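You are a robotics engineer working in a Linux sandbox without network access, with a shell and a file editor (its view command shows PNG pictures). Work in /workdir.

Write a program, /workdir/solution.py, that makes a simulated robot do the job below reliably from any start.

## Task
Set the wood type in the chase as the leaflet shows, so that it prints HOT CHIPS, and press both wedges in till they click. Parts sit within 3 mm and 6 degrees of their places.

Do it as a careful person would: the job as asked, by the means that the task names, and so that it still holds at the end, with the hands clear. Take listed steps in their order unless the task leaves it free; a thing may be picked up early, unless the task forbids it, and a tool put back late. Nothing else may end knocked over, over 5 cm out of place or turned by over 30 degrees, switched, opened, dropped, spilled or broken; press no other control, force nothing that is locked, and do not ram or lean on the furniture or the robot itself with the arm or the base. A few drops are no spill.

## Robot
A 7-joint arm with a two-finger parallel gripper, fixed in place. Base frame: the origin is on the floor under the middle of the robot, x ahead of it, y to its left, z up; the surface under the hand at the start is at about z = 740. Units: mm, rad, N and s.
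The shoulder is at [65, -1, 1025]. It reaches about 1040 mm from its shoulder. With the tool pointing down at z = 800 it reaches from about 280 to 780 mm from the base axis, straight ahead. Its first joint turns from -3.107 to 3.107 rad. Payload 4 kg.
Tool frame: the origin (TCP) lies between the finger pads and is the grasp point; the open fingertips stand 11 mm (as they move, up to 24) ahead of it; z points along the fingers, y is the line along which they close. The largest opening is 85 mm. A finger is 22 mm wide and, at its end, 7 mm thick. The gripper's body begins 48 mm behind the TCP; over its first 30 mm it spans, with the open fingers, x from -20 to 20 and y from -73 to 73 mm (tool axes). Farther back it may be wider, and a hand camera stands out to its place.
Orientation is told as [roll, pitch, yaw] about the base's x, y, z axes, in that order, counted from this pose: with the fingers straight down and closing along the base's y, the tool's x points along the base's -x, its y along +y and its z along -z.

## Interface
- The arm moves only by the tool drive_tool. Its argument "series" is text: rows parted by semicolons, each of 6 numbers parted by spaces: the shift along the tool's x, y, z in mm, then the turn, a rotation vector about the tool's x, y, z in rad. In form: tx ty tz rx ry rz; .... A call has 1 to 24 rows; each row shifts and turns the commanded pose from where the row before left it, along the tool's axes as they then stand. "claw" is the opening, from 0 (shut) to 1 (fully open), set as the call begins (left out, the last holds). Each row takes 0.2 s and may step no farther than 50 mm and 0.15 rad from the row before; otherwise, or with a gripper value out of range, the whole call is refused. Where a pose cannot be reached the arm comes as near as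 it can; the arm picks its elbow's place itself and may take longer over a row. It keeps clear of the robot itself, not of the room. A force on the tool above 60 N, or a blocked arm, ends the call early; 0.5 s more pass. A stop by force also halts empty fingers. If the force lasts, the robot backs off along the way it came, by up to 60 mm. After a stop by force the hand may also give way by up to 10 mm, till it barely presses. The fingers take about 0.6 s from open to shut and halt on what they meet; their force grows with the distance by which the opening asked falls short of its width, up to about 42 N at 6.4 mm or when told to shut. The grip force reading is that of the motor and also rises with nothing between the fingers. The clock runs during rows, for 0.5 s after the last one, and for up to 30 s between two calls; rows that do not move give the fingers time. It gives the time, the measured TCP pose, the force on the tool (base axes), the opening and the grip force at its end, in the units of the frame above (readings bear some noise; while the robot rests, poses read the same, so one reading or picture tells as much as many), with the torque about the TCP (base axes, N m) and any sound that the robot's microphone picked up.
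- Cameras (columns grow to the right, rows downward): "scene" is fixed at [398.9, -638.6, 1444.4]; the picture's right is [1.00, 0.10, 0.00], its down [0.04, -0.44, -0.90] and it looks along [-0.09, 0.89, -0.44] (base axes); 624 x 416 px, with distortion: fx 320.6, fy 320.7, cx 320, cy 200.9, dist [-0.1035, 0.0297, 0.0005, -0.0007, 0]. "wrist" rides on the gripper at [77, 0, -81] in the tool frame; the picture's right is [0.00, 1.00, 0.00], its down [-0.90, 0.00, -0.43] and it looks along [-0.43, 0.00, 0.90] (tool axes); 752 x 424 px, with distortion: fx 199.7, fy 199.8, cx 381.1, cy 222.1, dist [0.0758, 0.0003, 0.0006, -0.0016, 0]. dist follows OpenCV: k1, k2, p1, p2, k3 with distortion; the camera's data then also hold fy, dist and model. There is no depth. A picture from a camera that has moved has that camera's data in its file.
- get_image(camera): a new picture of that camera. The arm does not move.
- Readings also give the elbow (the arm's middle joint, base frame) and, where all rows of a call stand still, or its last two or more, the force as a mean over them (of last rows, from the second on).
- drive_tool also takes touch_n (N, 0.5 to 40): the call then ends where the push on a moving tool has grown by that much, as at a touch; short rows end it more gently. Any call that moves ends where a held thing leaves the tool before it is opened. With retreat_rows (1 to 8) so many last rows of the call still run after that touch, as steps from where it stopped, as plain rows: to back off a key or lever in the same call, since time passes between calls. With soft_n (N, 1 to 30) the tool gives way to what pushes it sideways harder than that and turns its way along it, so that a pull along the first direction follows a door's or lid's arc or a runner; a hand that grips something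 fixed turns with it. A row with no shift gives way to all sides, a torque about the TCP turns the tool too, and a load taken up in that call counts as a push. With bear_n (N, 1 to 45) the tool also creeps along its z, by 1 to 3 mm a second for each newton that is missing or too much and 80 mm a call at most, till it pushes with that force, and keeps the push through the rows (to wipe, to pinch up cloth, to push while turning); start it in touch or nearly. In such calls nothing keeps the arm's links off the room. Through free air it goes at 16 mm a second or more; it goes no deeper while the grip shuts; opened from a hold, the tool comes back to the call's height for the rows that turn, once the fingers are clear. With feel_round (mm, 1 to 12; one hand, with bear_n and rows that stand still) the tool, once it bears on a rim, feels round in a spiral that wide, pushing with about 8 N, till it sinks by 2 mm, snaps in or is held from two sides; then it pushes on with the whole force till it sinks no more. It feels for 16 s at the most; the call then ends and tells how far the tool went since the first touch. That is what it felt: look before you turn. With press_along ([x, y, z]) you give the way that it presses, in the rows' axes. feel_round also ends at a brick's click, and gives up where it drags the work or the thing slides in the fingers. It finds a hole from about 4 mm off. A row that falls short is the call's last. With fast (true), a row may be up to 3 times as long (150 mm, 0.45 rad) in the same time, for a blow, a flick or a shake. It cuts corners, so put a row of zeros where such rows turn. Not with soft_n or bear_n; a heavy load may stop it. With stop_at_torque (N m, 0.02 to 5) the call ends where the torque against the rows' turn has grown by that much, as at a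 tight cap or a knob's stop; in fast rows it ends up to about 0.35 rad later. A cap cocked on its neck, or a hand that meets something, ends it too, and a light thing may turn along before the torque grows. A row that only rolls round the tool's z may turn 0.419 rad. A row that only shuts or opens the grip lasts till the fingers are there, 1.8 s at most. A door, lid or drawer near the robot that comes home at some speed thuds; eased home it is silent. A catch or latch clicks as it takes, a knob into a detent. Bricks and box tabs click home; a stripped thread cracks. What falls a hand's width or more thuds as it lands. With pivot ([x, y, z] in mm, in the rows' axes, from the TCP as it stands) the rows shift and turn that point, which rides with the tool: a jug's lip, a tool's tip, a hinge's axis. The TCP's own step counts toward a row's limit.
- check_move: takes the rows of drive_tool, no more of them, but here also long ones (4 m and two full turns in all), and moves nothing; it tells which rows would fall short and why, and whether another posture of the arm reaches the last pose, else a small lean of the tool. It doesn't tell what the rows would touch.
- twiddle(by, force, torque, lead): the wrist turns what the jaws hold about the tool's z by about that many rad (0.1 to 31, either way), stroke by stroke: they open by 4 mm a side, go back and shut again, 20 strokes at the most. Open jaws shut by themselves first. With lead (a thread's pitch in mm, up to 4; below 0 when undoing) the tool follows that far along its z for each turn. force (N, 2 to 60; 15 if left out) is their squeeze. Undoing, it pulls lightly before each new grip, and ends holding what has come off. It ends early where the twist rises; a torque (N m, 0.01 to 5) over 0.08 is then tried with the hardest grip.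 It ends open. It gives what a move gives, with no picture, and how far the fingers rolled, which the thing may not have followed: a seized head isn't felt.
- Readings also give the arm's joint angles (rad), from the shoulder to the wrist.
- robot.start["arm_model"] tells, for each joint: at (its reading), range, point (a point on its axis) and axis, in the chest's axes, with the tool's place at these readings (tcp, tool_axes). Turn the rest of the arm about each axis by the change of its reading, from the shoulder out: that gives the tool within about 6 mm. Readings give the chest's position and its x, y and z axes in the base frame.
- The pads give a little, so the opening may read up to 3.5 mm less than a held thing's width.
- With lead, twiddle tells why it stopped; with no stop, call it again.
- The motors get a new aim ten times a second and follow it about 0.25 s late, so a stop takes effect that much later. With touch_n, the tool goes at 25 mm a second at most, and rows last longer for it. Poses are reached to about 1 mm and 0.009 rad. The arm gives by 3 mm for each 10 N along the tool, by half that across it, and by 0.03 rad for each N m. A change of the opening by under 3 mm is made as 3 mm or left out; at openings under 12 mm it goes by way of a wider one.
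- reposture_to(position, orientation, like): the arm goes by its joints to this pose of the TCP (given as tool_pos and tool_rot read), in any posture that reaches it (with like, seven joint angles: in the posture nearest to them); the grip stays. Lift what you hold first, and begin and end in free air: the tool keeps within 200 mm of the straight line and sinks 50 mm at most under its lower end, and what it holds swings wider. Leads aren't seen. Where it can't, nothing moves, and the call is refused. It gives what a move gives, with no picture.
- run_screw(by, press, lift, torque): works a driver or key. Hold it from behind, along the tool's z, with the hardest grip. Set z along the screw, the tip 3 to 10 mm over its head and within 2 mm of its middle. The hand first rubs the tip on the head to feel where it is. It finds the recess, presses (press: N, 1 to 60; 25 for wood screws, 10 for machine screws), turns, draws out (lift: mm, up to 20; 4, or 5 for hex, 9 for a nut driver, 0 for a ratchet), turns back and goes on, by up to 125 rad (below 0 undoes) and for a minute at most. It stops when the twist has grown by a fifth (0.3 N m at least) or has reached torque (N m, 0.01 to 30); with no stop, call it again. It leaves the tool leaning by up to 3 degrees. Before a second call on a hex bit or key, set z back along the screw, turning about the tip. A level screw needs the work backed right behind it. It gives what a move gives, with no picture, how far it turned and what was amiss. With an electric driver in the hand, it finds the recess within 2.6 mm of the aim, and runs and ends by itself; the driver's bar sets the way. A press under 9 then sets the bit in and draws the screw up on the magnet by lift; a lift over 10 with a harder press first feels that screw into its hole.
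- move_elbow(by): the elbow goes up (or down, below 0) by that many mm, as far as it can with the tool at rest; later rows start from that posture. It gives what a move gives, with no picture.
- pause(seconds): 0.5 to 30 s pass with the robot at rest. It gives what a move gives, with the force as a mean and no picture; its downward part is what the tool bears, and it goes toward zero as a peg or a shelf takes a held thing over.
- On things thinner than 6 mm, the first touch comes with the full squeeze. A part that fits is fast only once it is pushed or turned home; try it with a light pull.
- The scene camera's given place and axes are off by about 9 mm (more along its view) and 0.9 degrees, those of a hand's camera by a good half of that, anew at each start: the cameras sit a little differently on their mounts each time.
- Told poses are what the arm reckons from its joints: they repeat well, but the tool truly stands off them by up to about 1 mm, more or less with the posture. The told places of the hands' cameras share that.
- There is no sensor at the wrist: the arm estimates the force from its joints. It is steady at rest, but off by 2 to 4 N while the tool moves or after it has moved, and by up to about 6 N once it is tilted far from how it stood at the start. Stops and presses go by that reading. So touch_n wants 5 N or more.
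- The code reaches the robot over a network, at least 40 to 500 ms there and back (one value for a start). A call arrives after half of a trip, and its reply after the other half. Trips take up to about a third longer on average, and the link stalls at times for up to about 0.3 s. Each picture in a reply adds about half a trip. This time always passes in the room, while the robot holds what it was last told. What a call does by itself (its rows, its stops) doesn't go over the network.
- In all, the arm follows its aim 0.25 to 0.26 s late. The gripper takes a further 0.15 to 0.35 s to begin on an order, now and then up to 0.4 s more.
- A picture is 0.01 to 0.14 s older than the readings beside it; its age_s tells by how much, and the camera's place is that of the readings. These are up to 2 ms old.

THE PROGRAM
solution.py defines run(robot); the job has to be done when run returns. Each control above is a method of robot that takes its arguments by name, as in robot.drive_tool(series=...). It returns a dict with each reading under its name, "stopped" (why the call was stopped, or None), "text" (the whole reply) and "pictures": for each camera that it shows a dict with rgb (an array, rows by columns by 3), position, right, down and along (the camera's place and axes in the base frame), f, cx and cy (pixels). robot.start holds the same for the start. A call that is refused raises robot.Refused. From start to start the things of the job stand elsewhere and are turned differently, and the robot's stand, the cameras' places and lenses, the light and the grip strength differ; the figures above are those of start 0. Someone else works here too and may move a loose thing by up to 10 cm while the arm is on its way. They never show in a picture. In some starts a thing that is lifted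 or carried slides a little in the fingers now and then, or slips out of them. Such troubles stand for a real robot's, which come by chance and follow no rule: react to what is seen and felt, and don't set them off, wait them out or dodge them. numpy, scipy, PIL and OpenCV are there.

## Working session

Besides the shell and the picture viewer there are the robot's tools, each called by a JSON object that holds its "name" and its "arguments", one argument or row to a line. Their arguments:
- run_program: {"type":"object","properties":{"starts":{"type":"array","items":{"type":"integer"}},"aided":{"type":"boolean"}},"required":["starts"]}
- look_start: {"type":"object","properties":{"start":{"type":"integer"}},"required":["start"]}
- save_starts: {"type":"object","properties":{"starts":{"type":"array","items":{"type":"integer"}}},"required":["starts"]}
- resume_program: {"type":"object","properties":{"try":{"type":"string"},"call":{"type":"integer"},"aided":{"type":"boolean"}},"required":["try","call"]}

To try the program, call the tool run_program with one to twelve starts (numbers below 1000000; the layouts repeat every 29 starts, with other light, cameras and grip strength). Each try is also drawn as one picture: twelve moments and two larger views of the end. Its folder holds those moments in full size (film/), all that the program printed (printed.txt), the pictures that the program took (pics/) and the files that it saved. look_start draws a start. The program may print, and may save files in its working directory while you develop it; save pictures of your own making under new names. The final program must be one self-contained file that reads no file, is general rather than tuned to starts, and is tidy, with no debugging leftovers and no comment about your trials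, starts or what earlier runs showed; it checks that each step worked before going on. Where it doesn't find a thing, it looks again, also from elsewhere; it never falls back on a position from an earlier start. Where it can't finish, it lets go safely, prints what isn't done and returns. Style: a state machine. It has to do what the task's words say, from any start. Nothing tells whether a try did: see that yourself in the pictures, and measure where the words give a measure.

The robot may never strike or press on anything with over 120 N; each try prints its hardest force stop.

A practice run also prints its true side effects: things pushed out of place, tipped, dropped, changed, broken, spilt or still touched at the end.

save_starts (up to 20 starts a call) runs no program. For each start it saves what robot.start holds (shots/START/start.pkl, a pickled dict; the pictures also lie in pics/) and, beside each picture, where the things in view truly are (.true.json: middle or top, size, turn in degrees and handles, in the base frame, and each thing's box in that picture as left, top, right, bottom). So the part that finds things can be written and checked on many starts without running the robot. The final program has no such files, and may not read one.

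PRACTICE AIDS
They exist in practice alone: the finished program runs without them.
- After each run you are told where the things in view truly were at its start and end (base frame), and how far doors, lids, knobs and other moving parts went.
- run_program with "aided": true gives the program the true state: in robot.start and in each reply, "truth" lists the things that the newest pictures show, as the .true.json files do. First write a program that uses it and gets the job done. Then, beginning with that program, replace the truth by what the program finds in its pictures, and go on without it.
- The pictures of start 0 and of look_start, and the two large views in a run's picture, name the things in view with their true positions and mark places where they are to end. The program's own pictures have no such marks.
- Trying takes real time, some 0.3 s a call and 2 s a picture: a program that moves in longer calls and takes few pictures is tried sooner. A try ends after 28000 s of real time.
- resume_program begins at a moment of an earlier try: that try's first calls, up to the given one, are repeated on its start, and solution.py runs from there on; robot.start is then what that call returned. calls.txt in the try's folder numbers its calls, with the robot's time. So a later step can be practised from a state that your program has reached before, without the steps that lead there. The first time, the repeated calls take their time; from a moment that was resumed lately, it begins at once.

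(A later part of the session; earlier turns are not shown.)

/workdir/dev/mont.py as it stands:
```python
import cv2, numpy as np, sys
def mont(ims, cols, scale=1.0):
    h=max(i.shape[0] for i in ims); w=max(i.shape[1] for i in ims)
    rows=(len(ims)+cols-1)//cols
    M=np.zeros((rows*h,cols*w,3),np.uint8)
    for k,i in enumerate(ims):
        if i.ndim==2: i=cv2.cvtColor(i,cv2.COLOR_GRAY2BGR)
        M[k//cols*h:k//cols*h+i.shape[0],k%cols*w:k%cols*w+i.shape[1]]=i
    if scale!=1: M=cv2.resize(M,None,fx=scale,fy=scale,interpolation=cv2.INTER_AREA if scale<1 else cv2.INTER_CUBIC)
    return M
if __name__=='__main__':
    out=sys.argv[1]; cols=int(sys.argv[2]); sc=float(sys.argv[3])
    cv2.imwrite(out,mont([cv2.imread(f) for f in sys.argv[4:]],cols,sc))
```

View /workdir/dev/m1.png

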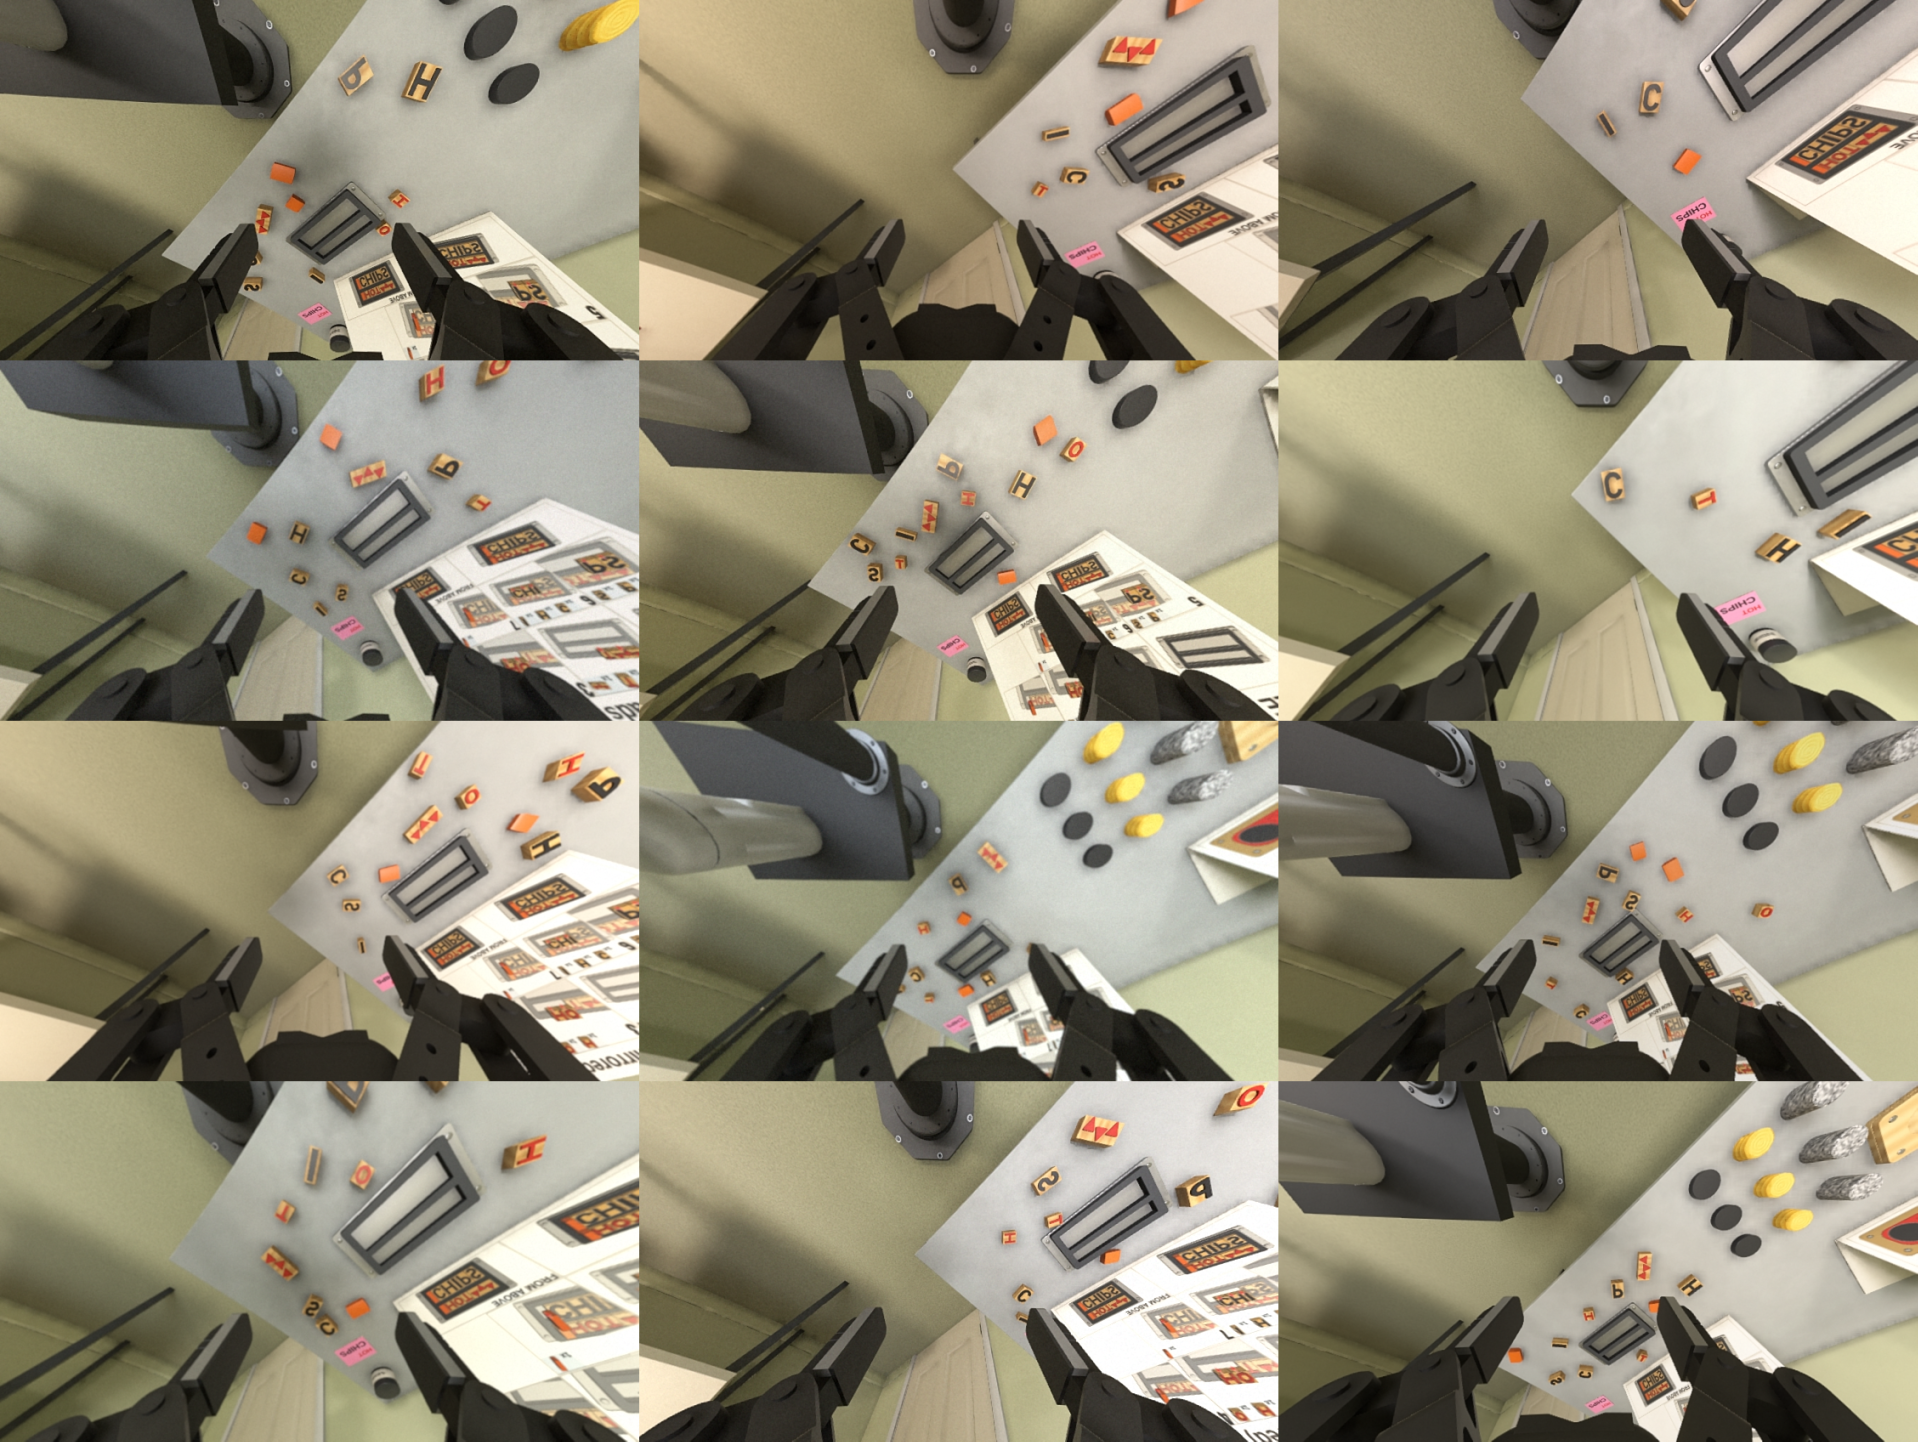

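View /workdir/dev/m2.png

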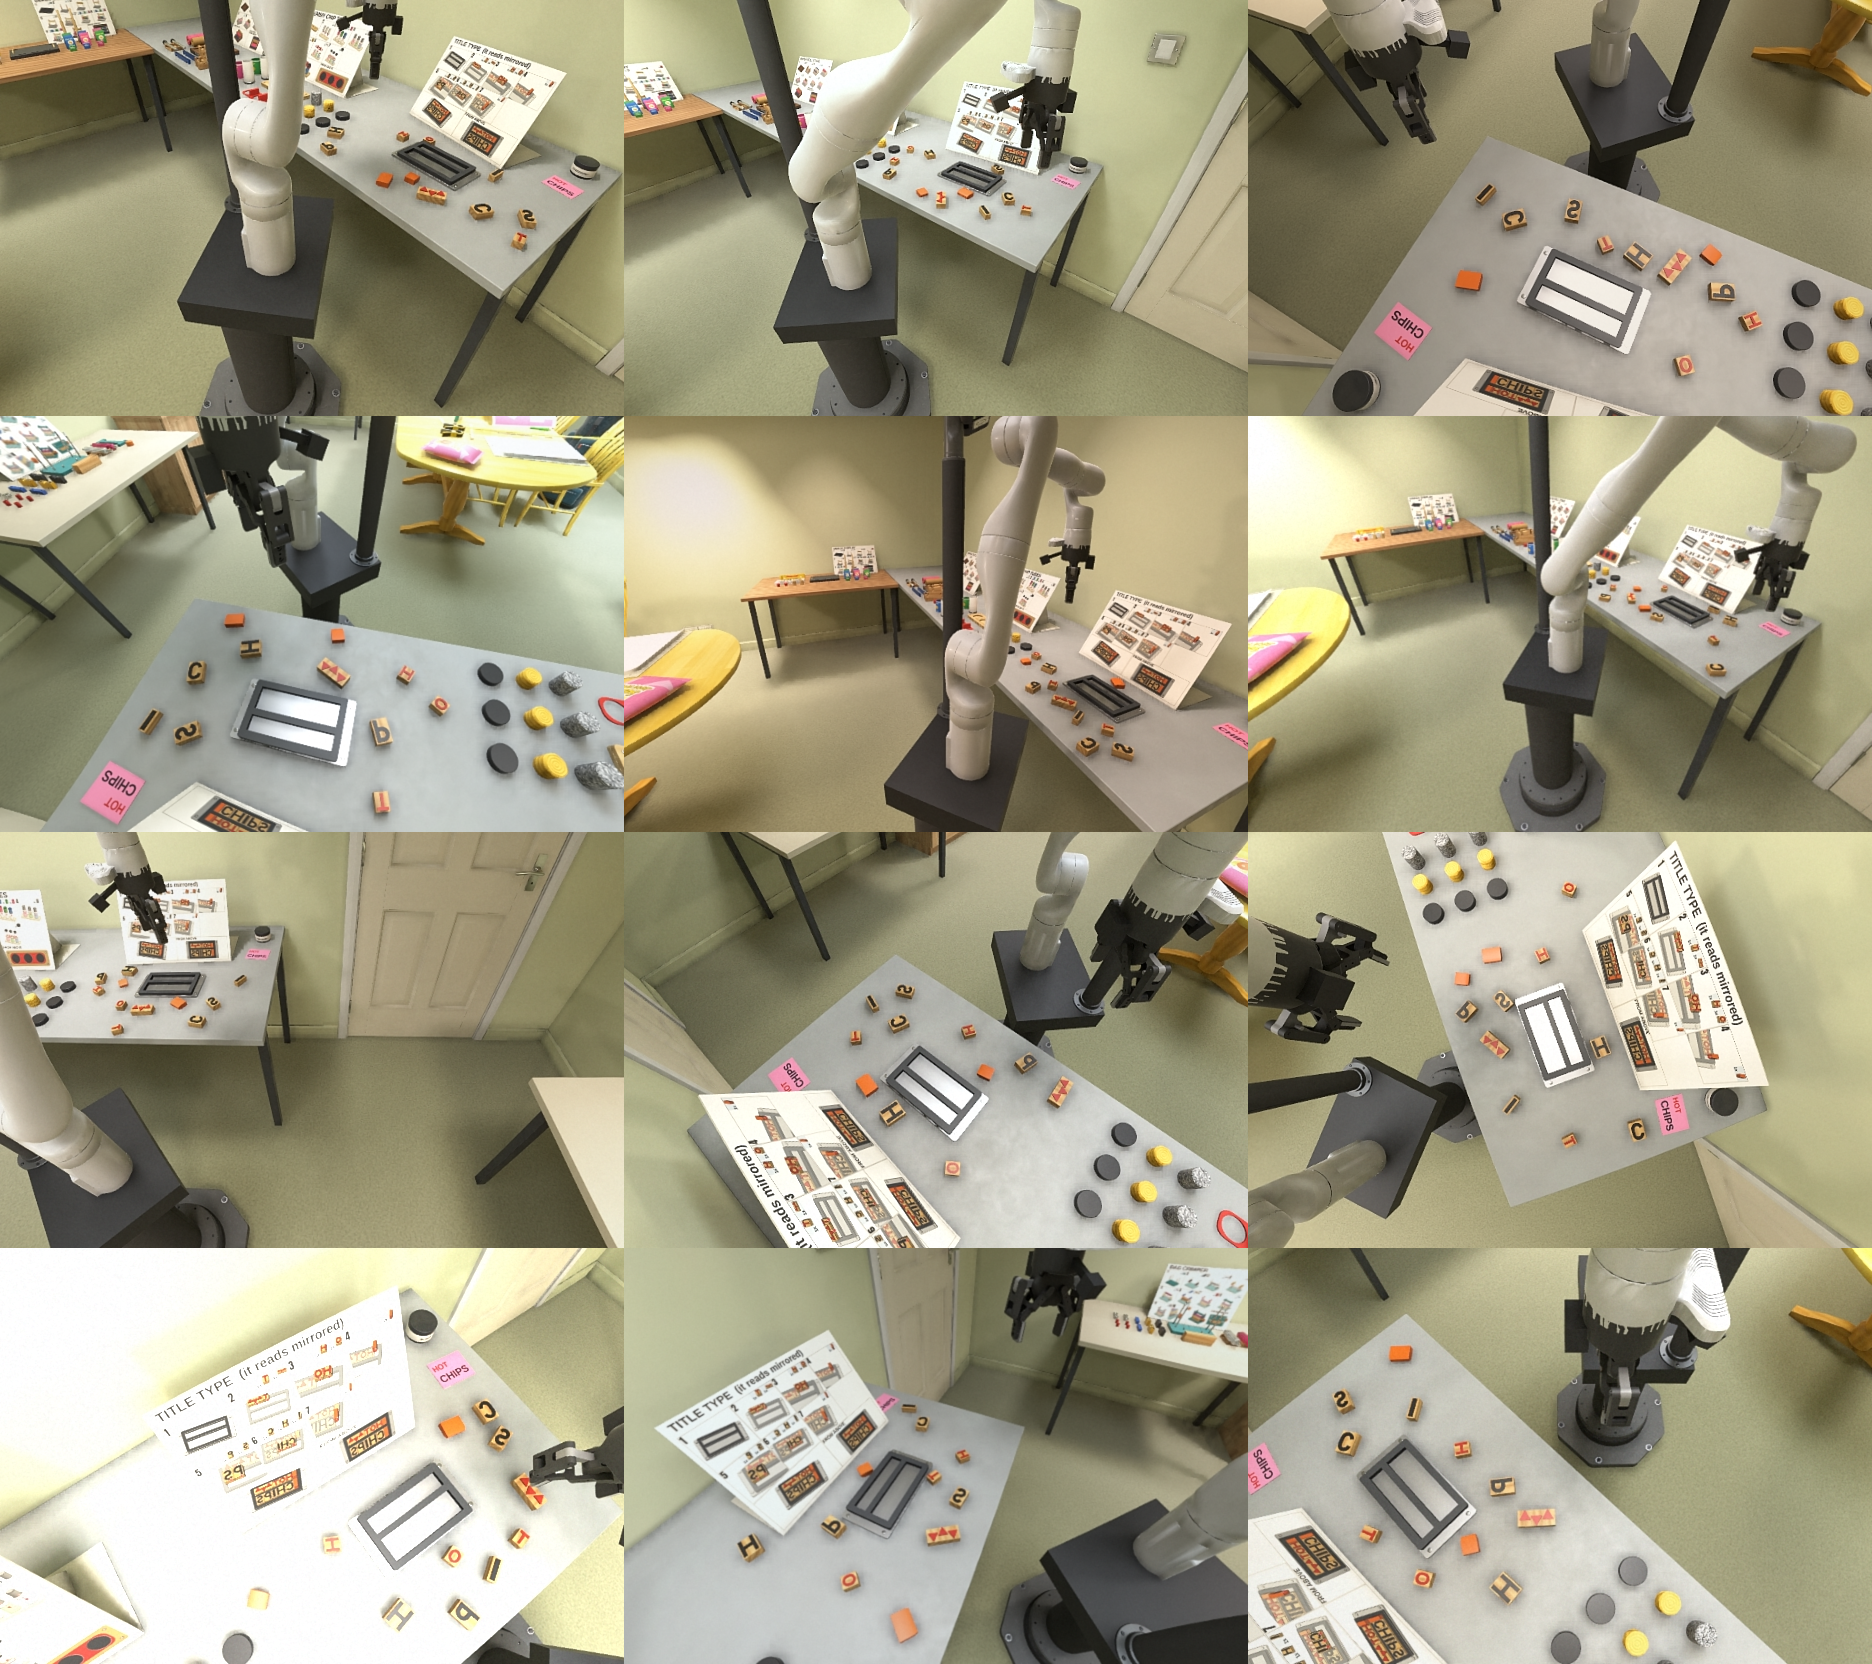

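```bash
cd /workdir; cat > dev/tab.py <<'E'
import json,pickle,numpy as np
for s in range(29):
    d=pickle.load(open(f'shots/{s}/start.pkl','rb'))
    T={}
    for c in('scene','wrist'):
        for t in json.load(open(f'shots/{s}/pics/000_{c}.true.json'))['things']:
            T[t['name']]=t
    w=d['pictures']['wrist']
    R=np.array(d['arm_model']['tool_axes'])
    rel=R@(w['position']-np.array(d['tool_pos']))
    print(s,d['tool_pos'],d['tool_rot'],d['chest position'],'f',w['f'],w['cx'],w['cy'],w['rgb'].shape,w['dist'][:2],rel.round(1),(R@w['along']).round(2))
    print('    ',' '.join(f"{n.replace('letter ','').replace(' block','').replace(' ','_')}:{int(t['centre'][0])},{int(t['centre'][1])},{int(t['centre'][2])}/{int(t['yaw'])}/{t['tilt']}" for n,t in T.items() if 'block' in n or 'wedge' in n))
    print('    ',set(n for n in T if not('block' in n or 'wedge' in n)))
E
python3 dev/tab.py
```

```text
0 [142.8, 437.3, 1064.8] [0.0, 0.002, 0.0] [-0.1, 0.2, 1024.9] f 199.7 381.1 222.1 (424, 752, 3) [0.0758 0.0003] [ 77.3  -1.4 -81.7] [-0.43 -0.    0.9 ]
     chip_picture:188,695,752/-146/0 small_t:114,488,752/-116/0 small_o:237,602,752/-65/0 small_h:90,685,752/35/0 large_s:375,268,752/-146/0 large_p:172,511,752/-125/0 large_i:605,394,752/144/0 large_h:292,664,752/12/0 large_c:320,312,752/-112/0 short_wedge:280,419,748/149/90 long_wedge:131,591,748/-80/90
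     {'tube lid'}
1 [420.1, 307.8, 1080.3] [0.002, -0.003, -0.002] [-0.2, 0.2, 1024.9] f 199.7 381.1 222.1 (424, 752, 3) [0.0758 0.0003] [ 77.4  -1.2 -81.5] [-0.43 -0.    0.9 ]
     chip_picture:232,501,752/77/0 small_t:636,392,752/95/0 small_o:388,605,752/-99/0 small_h:283,772,752/-53/0 large_s:515,245,752/95/0 large_p:462,531,752/-132/0 large_i:628,287,752/143/0 large_h:219,600,752/131/0 large_c:427,123,752/-68/0 short_wedge:109,541,748/-142/90 long_wedge:548,351,748/52/90
     set()
2 [234.8, 395.3, 1011.9] [0.0, 0.0, 0.0] [-0.1, 0.1, 1024.7] f 199.7 381.1 222.1 (424, 752, 3) [0.0758 0.0003] [ 75.9  -0.8 -81.5] [-0.43 -0.    0.9 ]
     chip_picture:402,252,752/-16/0 small_t:578,111,752/-29/0 small_o:427,537,752/45/0 small_h:347,560,752/-39/0 large_s:621,192,752/-4/0 large_p:122,446,752/-144/0 large_i:593,373,752/-45/0 large_h:133,553,752/75/0 large_c:516,205,752/109/0 short_wedge:361,329,748/53/90 long_wedge:286,309,748/163/90
     {'tube lid', 'fake chip stack'}
3 [460.2, 4.5, 1041.2] [0.0, -0.002, -0.002] [0.1, 0.0, 1024.6] f 199.7 381.1 222.1 (424, 752, 3) [0.0758 0.0003] [ 74.9   0.8 -80.1] [-0.43 -0.    0.9 ]
     chip_picture:305,280,752/83/0 small_t:560,192,752/65/0 small_o:214,677,752/165/0 small_h:149,569,752/145/0 large_s:542,457,752/20/0 large_p:132,469,752/148/0 large_i:430,197,752/12/0 large_h:294,618,752/15/0 large_c:524,261,752/176/0 short_wedge:247,333,748/-65/90 long_wedge:390,312,748/-142/90
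     set()
4 [484.9, 245.3, 1034.8] [0.0, 0.0, 0.0] [0.2, -0.0, 1024.7] f 199.7 381.1 222.1 (424, 752, 3) [0.0758 0.0003] [ 76.8   1.3 -81.5] [-0.43 -0.    0.9 ]
     chip_picture:138,533,752/-154/0 small_t:249,442,752/1/0 small_o:204,703,752/-8/0 small_h:50,680,752/-92/0 large_s:284,350,752/-32/0 large_p:75,611,752/65/0 large_i:449,246,752/-57/0 large_h:197,487,752/29/0 large_c:406,326,752/-93/0 short_wedge:55,537,748/115/90 long_wedge:527,418,748/-118/90
     {'proof card'}
5 [308.0, 359.3, 1069.5] [0.0, 0.0, -0.002] [-0.1, -0.1, 1024.9] f 199.7 381.1 222.1 (424, 752, 3) [0.0758 0.0003] [ 78.3   0.7 -81.3] [-0.43 -0.    0.9 ]
     chip_picture:243,448,752/-73/0 small_t:307,692,752/-29/0 small_o:102,627,752/-170/0 small_h:113,537,752/-70/0 large_s:555,407,752/-98/0 large_p:235,600,752/-22/0 large_i:617,346,752/128/0 large_h:372,296,752/-114/0 large_c:501,288,752/-25/0 short_wedge:180,370,748/-117/90 long_wedge:374,193,748/-119/90
     set()
6 [219.0, 403.9, 1066.8] [0.0, 0.0, 0.002] [-0.1, 0.1, 1024.7] f 199.7 381.1 222.1 (424, 752, 3) [0.0758 0.0003] [ 75.5   0.7 -81.5] [-0.43  0.    0.9 ]
     chip_picture:249,326,752/168/0 small_t:368,241,752/86/0 small_o:127,613,752/-120/0 small_h:209,414,752/173/0 large_s:398,170,752/82/0 large_p:149,376,752/-26/0 large_i:292,266,752/-19/0 large_h:185,527,752/-113/0 large_c:317,157,752/-38/0 short_wedge:94,555,748/-148/90 long_wedge:420,520,748/-166/90
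     {'tube lid', 'title type leaflet'}
7 [541.6, 41.1, 996.0] [0.0, 0.0, 0.002] [0.1, -0.0, 1024.9] f 199.7 381.1 222.1 (424, 752, 3) [0.0758 0.0003] [ 78.   -0.7 -81.7] [-0.43  0.    0.9 ]
     chip_picture:232,470,752/-82/0 small_t:520,212,752/25/0 small_o:380,611,752/-17/0 small_h:144,561,752/180/0 large_s:335,329,752/-109/0 large_p:120,447,752/78/0 large_i:569,447,752/-122/0 large_h:615,368,752/-116/0 large_c:495,54,752/-79/0 short_wedge:255,584,748/11/90 long_wedge:288,398,748/104/90
     set()
8 [409.1, 241.4, 1090.1] [0.0, 0.0, 0.0] [-0.0, -0.0, 1024.6] f 199.7 381.1 222.1 (424, 752, 3) [0.0758 0.0003] [ 77.3  -0.9 -81.6] [-0.43 -0.    0.9 ]
     chip_picture:336,460,752/-41/0 small_t:238,429,752/-111/0 small_o:291,536,752/-46/0 small_h:258,679,752/17/0 large_s:525,320,752/-180/0 large_p:289,752,752/-30/0 large_i:660,360,752/103/0 large_h:389,718,752/-144/0 large_c:442,281,752/-145/0 short_wedge:342,662,748/-103/90 long_wedge:440,409,748/-166/90
     set()
9 [119.7, 356.6, 1081.9] [0.0, 0.0, 0.001] [0.1, -0.1, 1025.0] f 199.7 381.1 222.1 (424, 752, 3) [0.0758 0.0003] [ 78.    0.1 -81.5] [-0.43  0.    0.9 ]
     chip_picture:105,422,752/-133/0 small_t:581,234,752/4/0 small_o:372,562,752/79/0 small_h:297,242,752/-78/0 large_s:453,98,752/-111/0 large_p:169,342,752/119/0 large_i:542,131,752/-154/0 large_h:492,435,752/-59/0 large_c:472,201,752/113/0 short_wedge:271,355,748/-33/90 long_wedge:551,362,748/-147/90
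     {'tube lid', 'fake chip stack'}
10 [122.2, 437.3, 1070.6] [0.0, 0.0, -0.002] [-0.0, -0.0, 1024.8] f 199.7 381.1 222.1 (424, 752, 3) [0.0758 0.0003] [ 75.4  -0.1 -81.7] [-0.43  0.    0.9 ]
     chip_picture:242,407,752/164/0 small_t:502,273,752/-38/0 small_o:241,836,752/90/0 small_h:254,653,752/50/0 large_s:215,512,752/67/0 large_p:143,451,752/162/0 large_i:339,292,752/167/0 large_h:475,509,752/-133/0 large_c:640,364,752/-139/0 short_wedge:96,519,748/19/90 long_wedge:138,603,748/-58/90
     {'tube lid'}
11 [385.5, 349.4, 998.2] [0.0, 0.0, 0.002] [0.1, 0.2, 1024.8] f 199.7 381.1 222.1 (424, 752, 3) [0.0758 0.0003] [ 78.   -0.7 -81.6] [-0.43  0.    0.9 ]
     chip_picture:447,264,752/-137/0 small_t:350,283,752/-124/0 small_o:297,411,752/61/0 small_h:279,636,752/-163/0 large_s:552,324,752/63/0 large_p:198,382,752/-33/0 large_i:285,333,752/75/0 large_h:179,499,752/56/0 large_c:609,357,752/-53/0 short_wedge:161,749,748/-91/90 long_wedge:560,427,748/-147/90
     {'proof card', 'title type leaflet'}
12 [428.0, 167.6, 1087.7] [0.0, 0.0, 0.0] [0.0, 0.0, 1024.5] f 199.7 381.1 222.1 (424, 752, 3) [0.0758 0.0003] [ 78.3   0.8 -81.4] [-0.43  0.    0.9 ]
     chip_picture:271,413,752/79/0 small_t:422,379,752/21/0 small_o:245,613,752/-176/0 small_h:461,284,752/-174/0 large_s:345,344,752/-141/0 large_p:372,631,752/129/0 large_i:709,362,752/154/0 large_h:383,807,752/116/0 large_c:622,344,752/-121/0 short_wedge:510,538,748/105/90 long_wedge:140,536,748/-84/90
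     set()
13 [161.5, 430.3, 1060.2] [0.0, 0.0, 0.0] [0.0, 0.0, 1024.9] f 199.7 381.1 222.1 (424, 752, 3) [0.0758 0.0003] [ 80.4  -1.1 -80.4] [-0.43  0.    0.9 ]
     chip_picture:264,542,752/-178/0 small_t:577,569,752/69/0 small_o:467,649,752/76/0 small_h:413,403,752/-80/0 large_s:683,289,752/31/0 large_p:330,480,752/-84/0 large_i:523,312,752/-7/0 large_h:318,666,752/49/0 large_c:653,386,752/-13/0 short_wedge:388,588,748/-77/90 long_wedge:575,171,748/91/90
     {'tube lid', 'fake chip stack'}
14 [421.6, 189.3, 1027.6] [0.0, 0.0, 0.0] [-0.1, 0.0, 1024.8] f 199.7 381.1 222.1 (424, 752, 3) [0.0758 0.0003] [ 76.5  -0.9 -81.8] [-0.43  0.    0.9 ]
     chip_picture:64,457,752/145/0 small_t:247,342,752/-132/0 small_o:198,658,752/93/0 small_h:305,300,752/109/0 large_s:156,477,752/-178/0 large_p:111,605,752/155/0 large_i:462,322,752/1/0 large_h:301,615,752/97/0 large_c:272,225,752/101/0 short_wedge:234,584,748/24/90 long_wedge:495,236,748/121/90
     {'proof card'}
15 [199.2, 414.6, 1004.0] [0.0, 0.0, 0.0] [-0.0, 0.1, 1024.9] f 199.7 381.1 222.1 (424, 752, 3) [0.0758 0.0003] [ 76.9  -1.  -81.6] [-0.43 -0.    0.9 ]
     chip_picture:165,419,752/-132/0 small_t:602,342,752/-141/0 small_o:300,706,752/-46/0 small_h:245,436,752/144/0 large_s:682,300,752/-167/0 large_p:302,324,752/33/0 large_i:480,236,752/51/0 large_h:351,658,752/25/0 large_c:506,326,752/-58/0 short_wedge:392,318,748/44/90 long_wedge:394,220,748/31/90
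     {'tube lid', 'fake chip stack'}
16 [285.6, 412.8, 1048.0] [0.002, 0.0, 0.002] [0.1, 0.1, 1024.7] f 199.7 381.1 222.1 (424, 752, 3) [0.0758 0.0003] [ 76.1   0.8 -81.3] [-0.43 -0.    0.9 ]
     chip_picture:683,307,752/-150/0 small_t:571,261,752/-123/0 small_o:282,366,752/87/0 small_h:317,456,752/141/0 large_s:458,244,752/-93/0 large_p:279,543,752/-77/0 large_i:368,313,752/170/0 large_h:196,608,752/70/0 large_c:579,334,752/-124/0 short_wedge:408,286,748/112/90 long_wedge:605,206,748/-14/90
     {'tube lid', 'title type leaflet'}
17 [309.0, 340.4, 1078.9] [0.0, 0.0, 0.0] [-0.0, 0.1, 1024.9] f 199.7 381.1 222.1 (424, 752, 3) [0.0758 0.0003] [ 76.2   0.9 -81.7] [-0.43 -0.    0.9 ]
     chip_picture:299,353,752/-50/0 small_t:300,426,752/3/0 small_o:338,633,752/54/0 small_h:256,459,752/-90/0 large_s:403,268,752/-50/0 large_p:251,560,752/-24/0 large_i:507,212,752/165/0 large_h:116,528,752/9/0 large_c:646,260,752/-128/0 short_wedge:366,767,748/176/90 long_wedge:163,405,748/142/90
     set()
18 [452.1, 301.3, 1060.2] [0.0, 0.0, 0.0] [0.1, 0.1, 1024.6] f 199.7 381.1 222.1 (424, 752, 3) [0.0758 0.0003] [ 76.9   1.6 -81.2] [-0.43 -0.    0.9 ]
     chip_picture:453,211,752/-94/0 small_t:350,325,752/149/0 small_o:408,541,752/-31/0 small_h:596,267,752/-59/0 large_s:675,365,752/86/0 large_p:203,450,752/20/0 large_i:695,282,752/139/0 large_h:281,377,752/169/0 large_c:772,274,752/-177/0 short_wedge:319,586,748/89/90 long_wedge:624,71,748/-52/90
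     {'title type leaflet'}
19 [448.1, 249.9, 992.9] [0.0, 0.0, 0.0] [0.1, -0.1, 1024.8] f 199.7 381.1 222.1 (424, 752, 3) [0.0758 0.0003] [ 76.6  -1.2 -81.9] [-0.43  0.    0.9 ]
     chip_picture:491,421,752/146/0 small_t:588,194,752/-25/0 small_o:369,231,752/-55/0 small_h:190,553,752/93/0 large_s:319,272,752/-150/0 large_p:219,318,752/100/0 large_i:421,203,752/-99/0 large_h:258,441,752/-95/0 large_c:656,246,752/-124/0 short_wedge:280,200,748/-166/90 long_wedge:497,116,748/-157/90
     {'proof card', 'title type leaflet'}
20 [539.7, 58.1, 1014.6] [-0.002, 0.002, -0.002] [-0.1, -0.1, 1025.0] f 199.7 381.1 222.1 (424, 752, 3) [0.0758 0.0003] [ 76.8   0.9 -81.4] [-0.43 -0.    0.9 ]
     chip_picture:461,541,752/-33/0 small_t:431,279,752/141/0 small_o:106,530,752/-86/0 small_h:177,375,752/86/0 large_s:556,288,752/-124/0 large_p:312,610,752/101/0 large_i:617,349,752/-2/0 large_h:231,691,752/69/0 large_c:515,224,752/156/0 short_wedge:191,530,748/3/90 long_wedge:228,445,748/-23/90
     set()
21 [423.8, 178.4, 1089.7] [0.0, 0.0, 0.0] [0.1, -0.2, 1024.8] f 199.7 381.1 222.1 (424, 752, 3) [0.0758 0.0003] [ 78.3  -0.9 -82. ] [-0.43 -0.    0.9 ]
     chip_picture:436,618,752/-12/0 small_t:337,422,752/-108/0 small_o:155,551,752/-32/0 small_h:345,645,752/-63/0 large_s:452,288,752/151/0 large_p:281,713,752/-155/0 large_i:609,380,752/154/0 large_h:264,640,752/-150/0 large_c:550,229,752/79/0 short_wedge:365,347,748/134/90 long_wedge:234,552,748/44/90
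     set()
22 [451.6, 300.8, 1054.4] [-0.002, 0.0, 0.004] [0.1, -0.1, 1024.8] f 199.7 381.1 222.1 (424, 752, 3) [0.0758 0.0003] [ 76.5  -1.1 -81.5] [-0.43  0.    0.9 ]
     chip_picture:323,359,752/32/0 small_t:356,272,752/122/0 small_o:267,466,752/36/0 small_h:162,558,752/148/0 large_s:427,348,752/-97/0 large_p:192,678,752/-162/0 large_i:609,280,752/-25/0 large_h:232,528,752/-106/0 large_c:190,434,752/-140/0 short_wedge:114,631,748/59/90 long_wedge:401,664,748/-4/90
     set()
23 [268.5, 454.1, 997.1] [0.0, 0.0, 0.0] [0.1, -0.0, 1024.8] f 199.7 381.1 222.1 (424, 752, 3) [0.0758 0.0003] [ 75.6   0.7 -81.5] [-0.43 -0.    0.9 ]
     chip_picture:322,250,752/140/0 small_t:481,46,752/-116/0 small_o:223,568,752/112/0 small_h:303,187,752/-122/0 large_s:555,323,752/-136/0 large_p:392,532,752/-2/0 large_i:646,277,752/138/0 large_h:249,650,752/-85/0 large_c:436,132,752/-19/0 short_wedge:501,204,748/-70/90 long_wedge:110,482,748/-163/90
     {'tube lid', 'fake chip stack', 'title type leaflet'}
24 [442.4, 186.0, 1054.7] [0.0, 0.0, 0.0] [-0.0, -0.1, 1024.8] f 199.7 381.1 222.1 (424, 752, 3) [0.0758 0.0003] [ 75.8   0.6 -81.6] [-0.43 -0.    0.9 ]
     chip_picture:223,369,752/-97/0 small_t:165,450,752/-62/0 small_o:59,527,752/107/0 small_h:125,575,752/-93/0 large_s:371,282,752/122/0 large_p:128,689,752/-164/0 large_i:385,145,752/-41/0 large_h:242,611,752/158/0 large_c:443,205,752/-120/0 short_wedge:114,414,748/-160/90 long_wedge:294,326,748/32/90
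     {'proof card'}
25 [260.3, 379.3, 1030.3] [0.0, 0.0, 0.0] [0.1, 0.0, 1024.9] f 199.7 381.1 222.1 (424, 752, 3) [0.0758 0.0003] [ 78.6  -0.7 -81.6] [-0.43  0.    0.9 ]
     chip_picture:338,481,752/-124/0 small_t:621,464,752/-59/0 small_o:571,517,752/-1/0 small_h:220,461,752/36/0 large_s:633,273,752/91/0 large_p:395,384,752/-147/0 large_i:735,339,752/128/0 large_h:442,613,752/-12/0 large_c:481,168,752/-151/0 short_wedge:349,353,748/45/90 long_wedge:401,283,748/-93/90
     {'tube lid', 'fake chip stack'}
26 [508.5, 71.7, 1016.4] [0.0, 0.0, 0.0] [-0.1, -0.1, 1024.8] f 199.7 381.1 222.1 (424, 752, 3) [0.0758 0.0003] [ 76.3   0.6 -81.5] [-0.43  0.    0.9 ]
     chip_picture:256,326,752/136/0 small_t:311,357,752/-84/0 small_o:113,511,752/1/0 small_h:331,629,752/-69/0 large_s:407,213,752/34/0 large_p:112,627,752/-166/0 large_i:488,201,752/-70/0 large_h:447,542,752/76/0 large_c:574,384,752/139/0 short_wedge:346,314,748/27/90 long_wedge:478,298,748/110/90
     set()
27 [478.8, 257.5, 1004.7] [0.0, -0.002, -0.002] [-0.1, -0.0, 1024.8] f 199.7 381.1 222.1 (424, 752, 3) [0.0758 0.0003] [ 77.6   0.5 -81.7] [-0.43  0.    0.9 ]
     chip_picture:441,199,752/-66/0 small_t:550,100,752/14/0 small_o:319,676,752/-2/0 small_h:420,313,752/-51/0 large_s:559,258,752/-33/0 large_p:390,639,752/84/0 large_i:574,199,752/139/0 large_h:301,532,752/71/0 large_c:607,330,752/157/0 short_wedge:457,614,748/39/90 long_wedge:239,454,748/-50/90
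     {'proof card'}
28 [341.5, 391.9, 1023.7] [0.002, -0.003, 0.0] [-0.1, -0.0, 1024.7] f 199.7 381.1 222.1 (424, 752, 3) [0.0758 0.0003] [ 75.6   0.4 -81.6] [-0.43  0.    0.9 ]
     chip_picture:133,478,752/161/0 small_t:531,276,752/154/0 small_o:162,612,752/143/0 small_h:144,719,752/132/0 large_s:440,280,752/10/0 large_p:42,599,752/-66/0 large_i:489,209,752/152/0 large_h:316,411,752/50/0 large_c:495,372,752/-80/0 short_wedge:205,760,748/-66/90 long_wedge:607,396,748/154/90
     {'title type leaflet'}
```

```bash
cd /workdir; python3 - <<'E'
import json,glob
seen={}
for s in range(29):
    for c in('scene','wrist'):
        for t in json.load(open(f'shots/{s}/pics/000_{c}.true.json'))['things']:
            if not('block' in t['name'] or 'wedge' in t['name']) and 'lid' not in t['name'] and 'stack' not in t['name']:
                print(s,c,t)
E
```

```text
4 scene {'name': 'proof card', 'centre': [673.0, 468.0, 741.0], 'size': [90.0, 70.0, 2.0], 'yaw': -52.0, 'tilt': 0, 'foot_top_z': [740.0, 742.0], 'box': [126, 302, 186, 362]}
4 wrist {'name': 'proof card', 'centre': [673.0, 468.0, 741.0], 'size': [90.0, 70.0, 2.0], 'yaw': -52.0, 'tilt': 0, 'foot_top_z': [740.0, 742.0], 'box': [461, 231, 516, 273]}
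6 scene {'name': 'title type leaflet', 'centre': [503.0, 645.0, 873.0], 'size': [420.0, 193.0, 265.0], 'yaw': -47.0, 'tilt': 0, 'foot_top_z': [740.0, 1005.0], 'box': [454, 174, 608, 298]}
6 wrist {'name': 'title type leaflet', 'centre': [503.0, 645.0, 873.0], 'size': [420.0, 193.0, 265.0], 'yaw': -47.0, 'tilt': 0, 'foot_top_z': [740.0, 1005.0], 'box': [391, 195, 904, 532]}
11 scene {'name': 'title type leaflet', 'centre': [477.0, 725.0, 873.0], 'size': [420.0, 193.0, 265.0], 'yaw': -48.0, 'tilt': 0, 'foot_top_z': [740.0, 1005.0], 'box': [143, 38, 414, 287]}
11 scene {'name': 'proof card', 'centre': [709.0, 433.0, 741.0], 'size': [90.0, 70.0, 2.0], 'yaw': -52.0, 'tilt': 0, 'foot_top_z': [740.0, 742.0], 'box': [426, 102, 476, 142]}
11 wrist {'name': 'title type leaflet', 'centre': [477.0, 725.0, 873.0], 'size': [420.0, 193.0, 265.0], 'yaw': -48.0, 'tilt': 0, 'foot_top_z': [740.0, 1005.0], 'box': [465, 33, 997, 568]}
11 wrist {'name': 'proof card', 'centre': [709.0, 433.0, 741.0], 'size': [90.0, 70.0, 2.0], 'yaw': -52.0, 'tilt': 0, 'foot_top_z': [740.0, 742.0], 'box': [393, 299, 444, 336]}
14 scene {'name': 'proof card', 'centre': [673.0, 398.0, 741.0], 'size': [90.0, 70.0, 2.0], 'yaw': -52.0, 'tilt': 0, 'foot_top_z': [740.0, 742.0], 'box': [304, 271, 334, 289]}
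14 wrist {'name': 'proof card', 'centre': [673.0, 398.0, 741.0], 'size': [90.0, 70.0, 2.0], 'yaw': -52.0, 'tilt': 0, 'foot_top_z': [740.0, 742.0], 'box': [443, 261, 493, 287]}
16 scene {'name': 'title type leaflet', 'centre': [587.0, 645.0, 873.0], 'size': [420.0, 193.0, 265.0], 'yaw': -42.0, 'tilt': 0, 'foot_top_z': [740.0, 1005.0], 'box': [229, 62, 339, 150]}
16 wrist {'name': 'title type leaflet', 'centre': [587.0, 645.0, 873.0], 'size': [420.0, 193.0, 265.0], 'yaw': -42.0, 'tilt': 0, 'foot_top_z': [740.0, 1005.0], 'box': [391, 208, 917, 547]}
18 scene {'name': 'title type leaflet', 'centre': [630.0, 640.0, 873.0], 'size': [420.0, 193.0, 265.0], 'yaw': -51.0, 'tilt': 0, 'foot_top_z': [740.0, 1005.0], 'box': [204, 86, 384, 277]}
18 wrist {'name': 'title type leaflet', 'centre': [630.0, 640.0, 873.0], 'size': [420.0, 193.0, 265.0], 'yaw': -51.0, 'tilt': 0, 'foot_top_z': [740.0, 1005.0], 'box': [429, 129, 984, 514]}
19 scene {'name': 'title type leaflet', 'centre': [558.0, 569.0, 873.0], 'size': [420.0, 193.0, 265.0], 'yaw': -47.0, 'tilt': 0, 'foot_top_z': [740.0, 1005.0], 'box': [430, 69, 586, 192]}
19 scene {'name': 'proof card', 'centre': [779.0, 291.0, 741.0], 'size': [90.0, 70.0, 2.0], 'yaw': -52.0, 'tilt': 0, 'foot_top_z': [740.0, 742.0], 'box': [551, 203, 596, 227]}
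19 wrist {'name': 'title type leaflet', 'centre': [558.0, 569.0, 873.0], 'size': [420.0, 193.0, 265.0], 'yaw': -47.0, 'tilt': 0, 'foot_top_z': [740.0, 1005.0], 'box': [429, 74, 997, 568]}
19 wrist {'name': 'proof card', 'centre': [779.0, 291.0, 741.0], 'size': [90.0, 70.0, 2.0], 'yaw': -52.0, 'tilt': 0, 'foot_top_z': [740.0, 742.0], 'box': [373, 301, 422, 336]}
23 scene {'name': 'title type leaflet', 'centre': [564.0, 595.0, 873.0], 'size': [420.0, 193.0, 265.0], 'yaw': -39.0, 'tilt': 0, 'foot_top_z': [740.0, 1005.0], 'box': [156, 150, 265, 226]}
23 wrist {'name': 'title type leaflet', 'centre': [564.0, 595.0, 873.0], 'size': [420.0, 193.0, 265.0], 'yaw': -39.0, 'tilt': 0, 'foot_top_z': [740.0, 1005.0], 'box': [350, 219, 906, 552]}
24 scene {'name': 'proof card', 'centre': [673.0, 398.0, 741.0], 'size': [90.0, 70.0, 2.0], 'yaw': -52.0, 'tilt': 0, 'foot_top_z': [740.0, 742.0], 'box': [613, 287, 646, 310]}
24 wrist {'name': 'proof card', 'centre': [673.0, 398.0, 741.0], 'size': [90.0, 70.0, 2.0], 'yaw': -52.0, 'tilt': 0, 'foot_top_z': [740.0, 742.0], 'box': [447, 248, 497, 287]}
27 scene {'name': 'proof card', 'centre': [815.0, 398.0, 741.0], 'size': [90.0, 70.0, 2.0], 'yaw': -52.0, 'tilt': 0, 'foot_top_z': [740.0, 742.0], 'box': [340, 286, 366, 301]}
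27 wrist {'name': 'proof card', 'centre': [815.0, 398.0, 741.0], 'size': [90.0, 70.0, 2.0], 'yaw': -52.0, 'tilt': 0, 'foot_top_z': [740.0, 742.0], 'box': [416, 299, 464, 333]}
28 scene {'name': 'title type leaflet', 'centre': [518.0, 693.0, 873.0], 'size': [420.0, 193.0, 265.0], 'yaw': -54.0, 'tilt': 0, 'foot_top_z': [740.0, 1005.0], 'box': [312, 206, 430, 320]}
28 wrist {'name': 'title type leaflet', 'centre': [518.0, 693.0, 873.0], 'size': [420.0, 193.0, 265.0], 'yaw': -54.0, 'tilt': 0, 'foot_top_z': [740.0, 1005.0], 'box': [416, 139, 997, 568]}
```

```bash
cd /workdir; cat > dev/lib0.py <<'E'
import numpy as np, cv2, pickle, time
from scipy.spatial.transform import Rotation as Rot
R0=np.diag([-1.,1,-1])
def rmat(rpy): return Rot.from_euler('xyz',rpy).as_matrix()@R0
class Arm:
    def __init__(s,robot):
        s.r=robot; s.last=robot.start; s.n=0
    @property
    def p(s): return np.array(s.last['tool_pos'],float)
    @property
    def R(s): return rmat(s.last['tool_rot'])
    def rows(s,p,R,step=40,turn=0.14):
        p0,Ra=s.p,s.R
        rv=Rot.from_matrix(Ra.T@R).as_rotvec()
        n=max(1,int(np.ceil(max(np.linalg.norm(p-p0)/step,np.linalg.norm(rv)/turn))))
        out=[];Rc=Ra
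        for i in range(n):
            out.append(np.r_[Rc.T@(p-p0)/n,rv/n]); Rc=Rc@Rot.from_rotvec(rv/n).as_matrix()
        return out
    def go(s,p,rpy,step=40,**kw):
        rows=s.rows(np.array(p,float),rmat(rpy),step)
        while rows:
            s.drive(rows[:24],**kw); rows=rows[24:]
            if s.last['stopped']: break
        return s.last
    def drive(s,rows,**kw):
        s.last=s.r.drive_tool(series='; '.join(' '.join('%.4f'%v for v in r) for r in rows),**kw)
        l=s.last
        print(l['clock'],l['tool_pos'],l['tool_rot'],'F',l['force'],'w',l['grip_width'],l['finger_force'],l['stopped'],list(l.get('pictures',{})))
        return l
    def pic(s,name,cam='wrist'):
        r=s.r.get_image(camera=cam)
        pickle.dump({'pic':r['pictures'][cam],'truth':r.get('truth'),'pos':s.last['tool_pos'],'rot':s.last['tool_rot']},open(name+'.pkl','wb'))
        return r
E
cat dev/lib0.py > solution.py; cat >> solution.py <<'E'
def run(robot):
    a=Arm(robot)
    print(robot.start.keys())
    yaw=np.radians(43); u=np.array([np.cos(yaw),np.sin(yaw),0]); v=np.array([u[1],-u[0],0])
    c=np.array([503,645,873.])-u*30
    a.go([300,420,1000],[0,0,yaw]); print(a.last['text']); print(a.last.keys())
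    r=a.pic('top'); print(r['text'], r.keys())
    pitch=np.radians(-37)
    R=rmat([0,pitch,yaw]); look=R@np.array([-.43,0,.9])
    up=R@np.array([.9,0,.43])
    for k,(d,du,dv) in enumerate([(230,-20,0),(140,40,-130),(140,40,0),(140,40,130),(140,-40,130),(140,-40,0),(140,-40,-130),(140,-100,-100),(140,-100,100)]):
        cam=c-look*d+up*du+v*dv
        p=cam-R@np.array([77,0,-81.])
        a.go(p,[0,pitch,yaw]); a.pic('leaf%d'%k)
    a.go([300,420,950],[0,0,yaw])
    a.go([345,465,860],[0,0,yaw]); a.pic('c1')
    a.go([345,465,860],[0,0.3,yaw]); a.pic('c2')
    a.go([345,465,810],[0,0,yaw]); a.pic('c3')
E
```

```text
(no output)
```

{"name": "run_program", "arguments": {
  "starts": [6],
  "aided": true
}}

```text
start 6: the program ran to its end; ended at 24 s after 27 calls; force stops 0; side effects: none; picture: runs/004_start6/film.png
truly, at the start (base frame, mm): chip picture block middle [249.0, 326.0, 752.0], turned 168.0 degrees; small letter t block middle [368.0, 241.0, 752.0], turned 86.0 degrees; small letter o block middle [127.0, 613.0, 752.0], turned -120.0 degrees; small letter h block middle [209.0, 414.0, 752.0], turned 173.0 degrees; large letter s block middle [398.0, 170.0, 752.0], turned 82.0 degrees; large letter p block middle [149.0, 376.0, 752.0], turned -26.0 degrees; large letter i block middle [292.0, 266.0, 752.0], turned -19.0 degrees; large letter h block middle [185.0, 527.0, 752.0], turned -113.0 degrees; large letter c block middle [317.0, 157.0, 752.0], turned -38.0 degrees; short wedge middle [94.0, 555.0, 748.0], turned -148.0 degrees; long wedge middle [420.0, 520.0, 748.0], turned -166.0 degrees; title type leaflet middle [503.0, 645.0, 873.0], turned -47.0 degrees; tube lid middle [11.0, 633.0, 748.0], turned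 -45.0 degrees; tube lid middle [-52.0, 571.0, 748.0], turned -45.0 degrees
truly, at the end (base frame, mm): chip picture block middle [249.0, 326.0, 752.0], turned 168.0 degrees; small letter t block middle [368.0, 241.0, 752.0], turned 86.0 degrees; small letter o block middle [127.0, 613.0, 752.0], turned -120.0 degrees; small letter h block middle [209.0, 414.0, 752.0], turned 173.0 degrees; large letter s block middle [398.0, 170.0, 752.0], turned 82.0 degrees; large letter p block middle [149.0, 376.0, 752.0], turned -26.0 degrees; large letter i block middle [292.0, 266.0, 752.0], turned -19.0 degrees; large letter h block middle [185.0, 527.0, 752.0], turned -113.0 degrees; large letter c block middle [317.0, 157.0, 752.0], turned -38.0 degrees; short wedge middle [94.0, 555.0, 748.0], turned -148.0 degrees; long wedge middle [420.0, 520.0, 748.0], turned -166.0 degrees; title type leaflet middle [503.0, 645.0, 873.0], turned -47.0 degrees; tube lid middle [73.0, 695.0, 748.0], turned -45.0 degrees; proof card middle [709.0, 362.0, 741.0], turned -52.0 degrees
dict_keys(['stopped', 'text', 'clock', 'tool_pos', 'tool_rot', 'force', 'wrist_torque', 'grip_width', 'finger_force', 'joint angles', 'elbow', 'chest position', 'chest axes', 'truth', 'pictures', 'arm_model'])
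1.8 [299.7, 419.8, 1000.4] [-0.002, 0.004, 0.747] F [-0.3, -0.1, 0.2] w 85.3 0.0 None []
clock: 1.8
tool_pos: [299.7, 419.8, 1000.4]
tool_rot: [-0.002, 0.004, 0.747]
force: [-0.3, -0.1, 0.2]
wrist_torque: [0.0, -0.09, 0.1]
grip_width: 85.3
finger_force: 0.0
joint angles: [0.962, 0.461, -0.138, 1.414, 0.065, 1.276, 2.784]
elbow: [171.0, 150.1, 1401.9]
joints allow a turn about the tool's z of: [6.283, -0.349]
chest position: [-0.1, 0.1, 1024.7]
chest axes: [[1.0, 0.0, 0.0], [0.0, 1.0, 0.0], [0.0, 0.0, 1.0]]
dict_keys(['stopped', 'text', 'clock', 'tool_pos', 'tool_rot', 'force', 'wrist_torque', 'grip_width', 'finger_force', 'joint angles', 'elbow', "joints allow a turn about the tool's z of", 'chest position', 'chest axes', 'truth', 'pictures'])
taken dict_keys(['stopped', 'text', 'taken', 'truth', 'pictures'])
3.6 [419.2, 568.1, 979.0] [0.003, -0.644, 0.756] F [-1.2, 1.1, -0.2] w 85.3 0.1 None []
5.2 [370.6, 698.1, 884.1] [-0.001, -0.654, 0.747] F [0.2, 0.7, -0.2] w 85.3 0.1 None []
7.5 [457.4, 602.2, 883.0] [-0.002, -0.646, 0.747] F [-0.8, -0.3, 0.9] w 85.3 0.1 None []
9.1 [546.2, 508.0, 883.1] [0.004, -0.642, 0.752] F [-0.4, 1.5, 0.7] w 85.3 0.1 None []
10.5 [573.4, 533.1, 954.1] [0.002, -0.646, 0.752] F [-0.3, 0.1, 0.1] w 85.3 0.1 None []
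12.0 [485.5, 627.3, 954.9] [-0.007, -0.644, 0.751] F [-0.1, 0.3, 0.0] w 85.3 0.1 None []
13.4 [395.8, 723.6, 955.3] [-0.005, -0.646, 0.75] F [-0.9, 0.8, -0.1] w 85.3 0.0 None []
14.6 [435.2, 719.7, 1005.9] [0.009, -0.648, 0.744] F [-1.4, 1.0, 0.3] w 85.3 0.1 None []
16.5 [572.1, 575.4, 1009.4] [0.011, -0.647, 0.751] F [-0.4, 1.1, -0.2] w 85.3 0.0 None []
18.7 [300.7, 418.9, 949.9] [-0.01, 0.0, 0.745] F [0.5, 1.1, 0.8] w 85.3 0.1 None []
20.7 [345.5, 464.3, 859.7] [0.006, 0.005, 0.754] F [0.0, -0.9, 0.3] w 85.3 0.0 None []
22.7 [345.5, 465.4, 858.9] [0.002, 0.295, 0.747] F [0.5, -0.2, 1.1] w 85.3 0.0 None []
24.1 [344.9, 464.0, 810.5] [-0.005, 0.005, 0.754] F [0.3, 0.6, -0.1] w 85.3 0.2 None []
```

```bash
cd /workdir; ls runs/004_start6 runs/004_start6/*/; cat runs/004_start6/calls.txt | head -8; P=runs/004_start6/pics; python3 dev/mont.py dev/m1.png 2 1.25 $(ls $P/*wrist.png | sed -n 3,10p)
```

```text
runs/004_start6:
c1.pkl
c2.pkl
c3.pkl
calls.txt
film
film.png
leaf0.pkl
leaf1.pkl
leaf2.pkl
leaf3.pkl
leaf4.pkl
leaf5.pkl
leaf6.pkl
leaf7.pkl
leaf8.pkl
pics
printed.txt
solution.py
top.pkl

runs/004_start6/film/:
00_0s.png
01_0s.png
02_5s.png
03_5s.png
04_11s.png
05_11s.png
06_16s.png
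07_16s.png
08_23s.png
09_23s.png
10_24s.png
11_24s.png

runs/004_start6/pics/:
000_scene.json
000_scene.png
000_wrist.json
000_wrist.png
002_wrist.json
002_wrist.png
004_wrist.json
004_wrist.png
007_wrist.json
007_wrist.png
009_wrist.json
009_wrist.png
011_wrist.json
011_wrist.png
014_wrist.json
014_wrist.png
016_wrist.json
016_wrist.png
018_wrist.json
018_wrist.png
020_wrist.json
020_wrist.png
023_wrist.json
023_wrist.png
026_wrist.json
026_wrist.png
029_wrist.json
029_wrist.png
031_wrist.json
031_wrist.png
1 1.8 s drive_tool
2 1.8 s get_image
3 3.6 s drive_tool
4 3.6 s get_image
5 5.2 s drive_tool
6 5.3 s get_image
7 7.5 s drive_tool
8 7.5 s get_image
```

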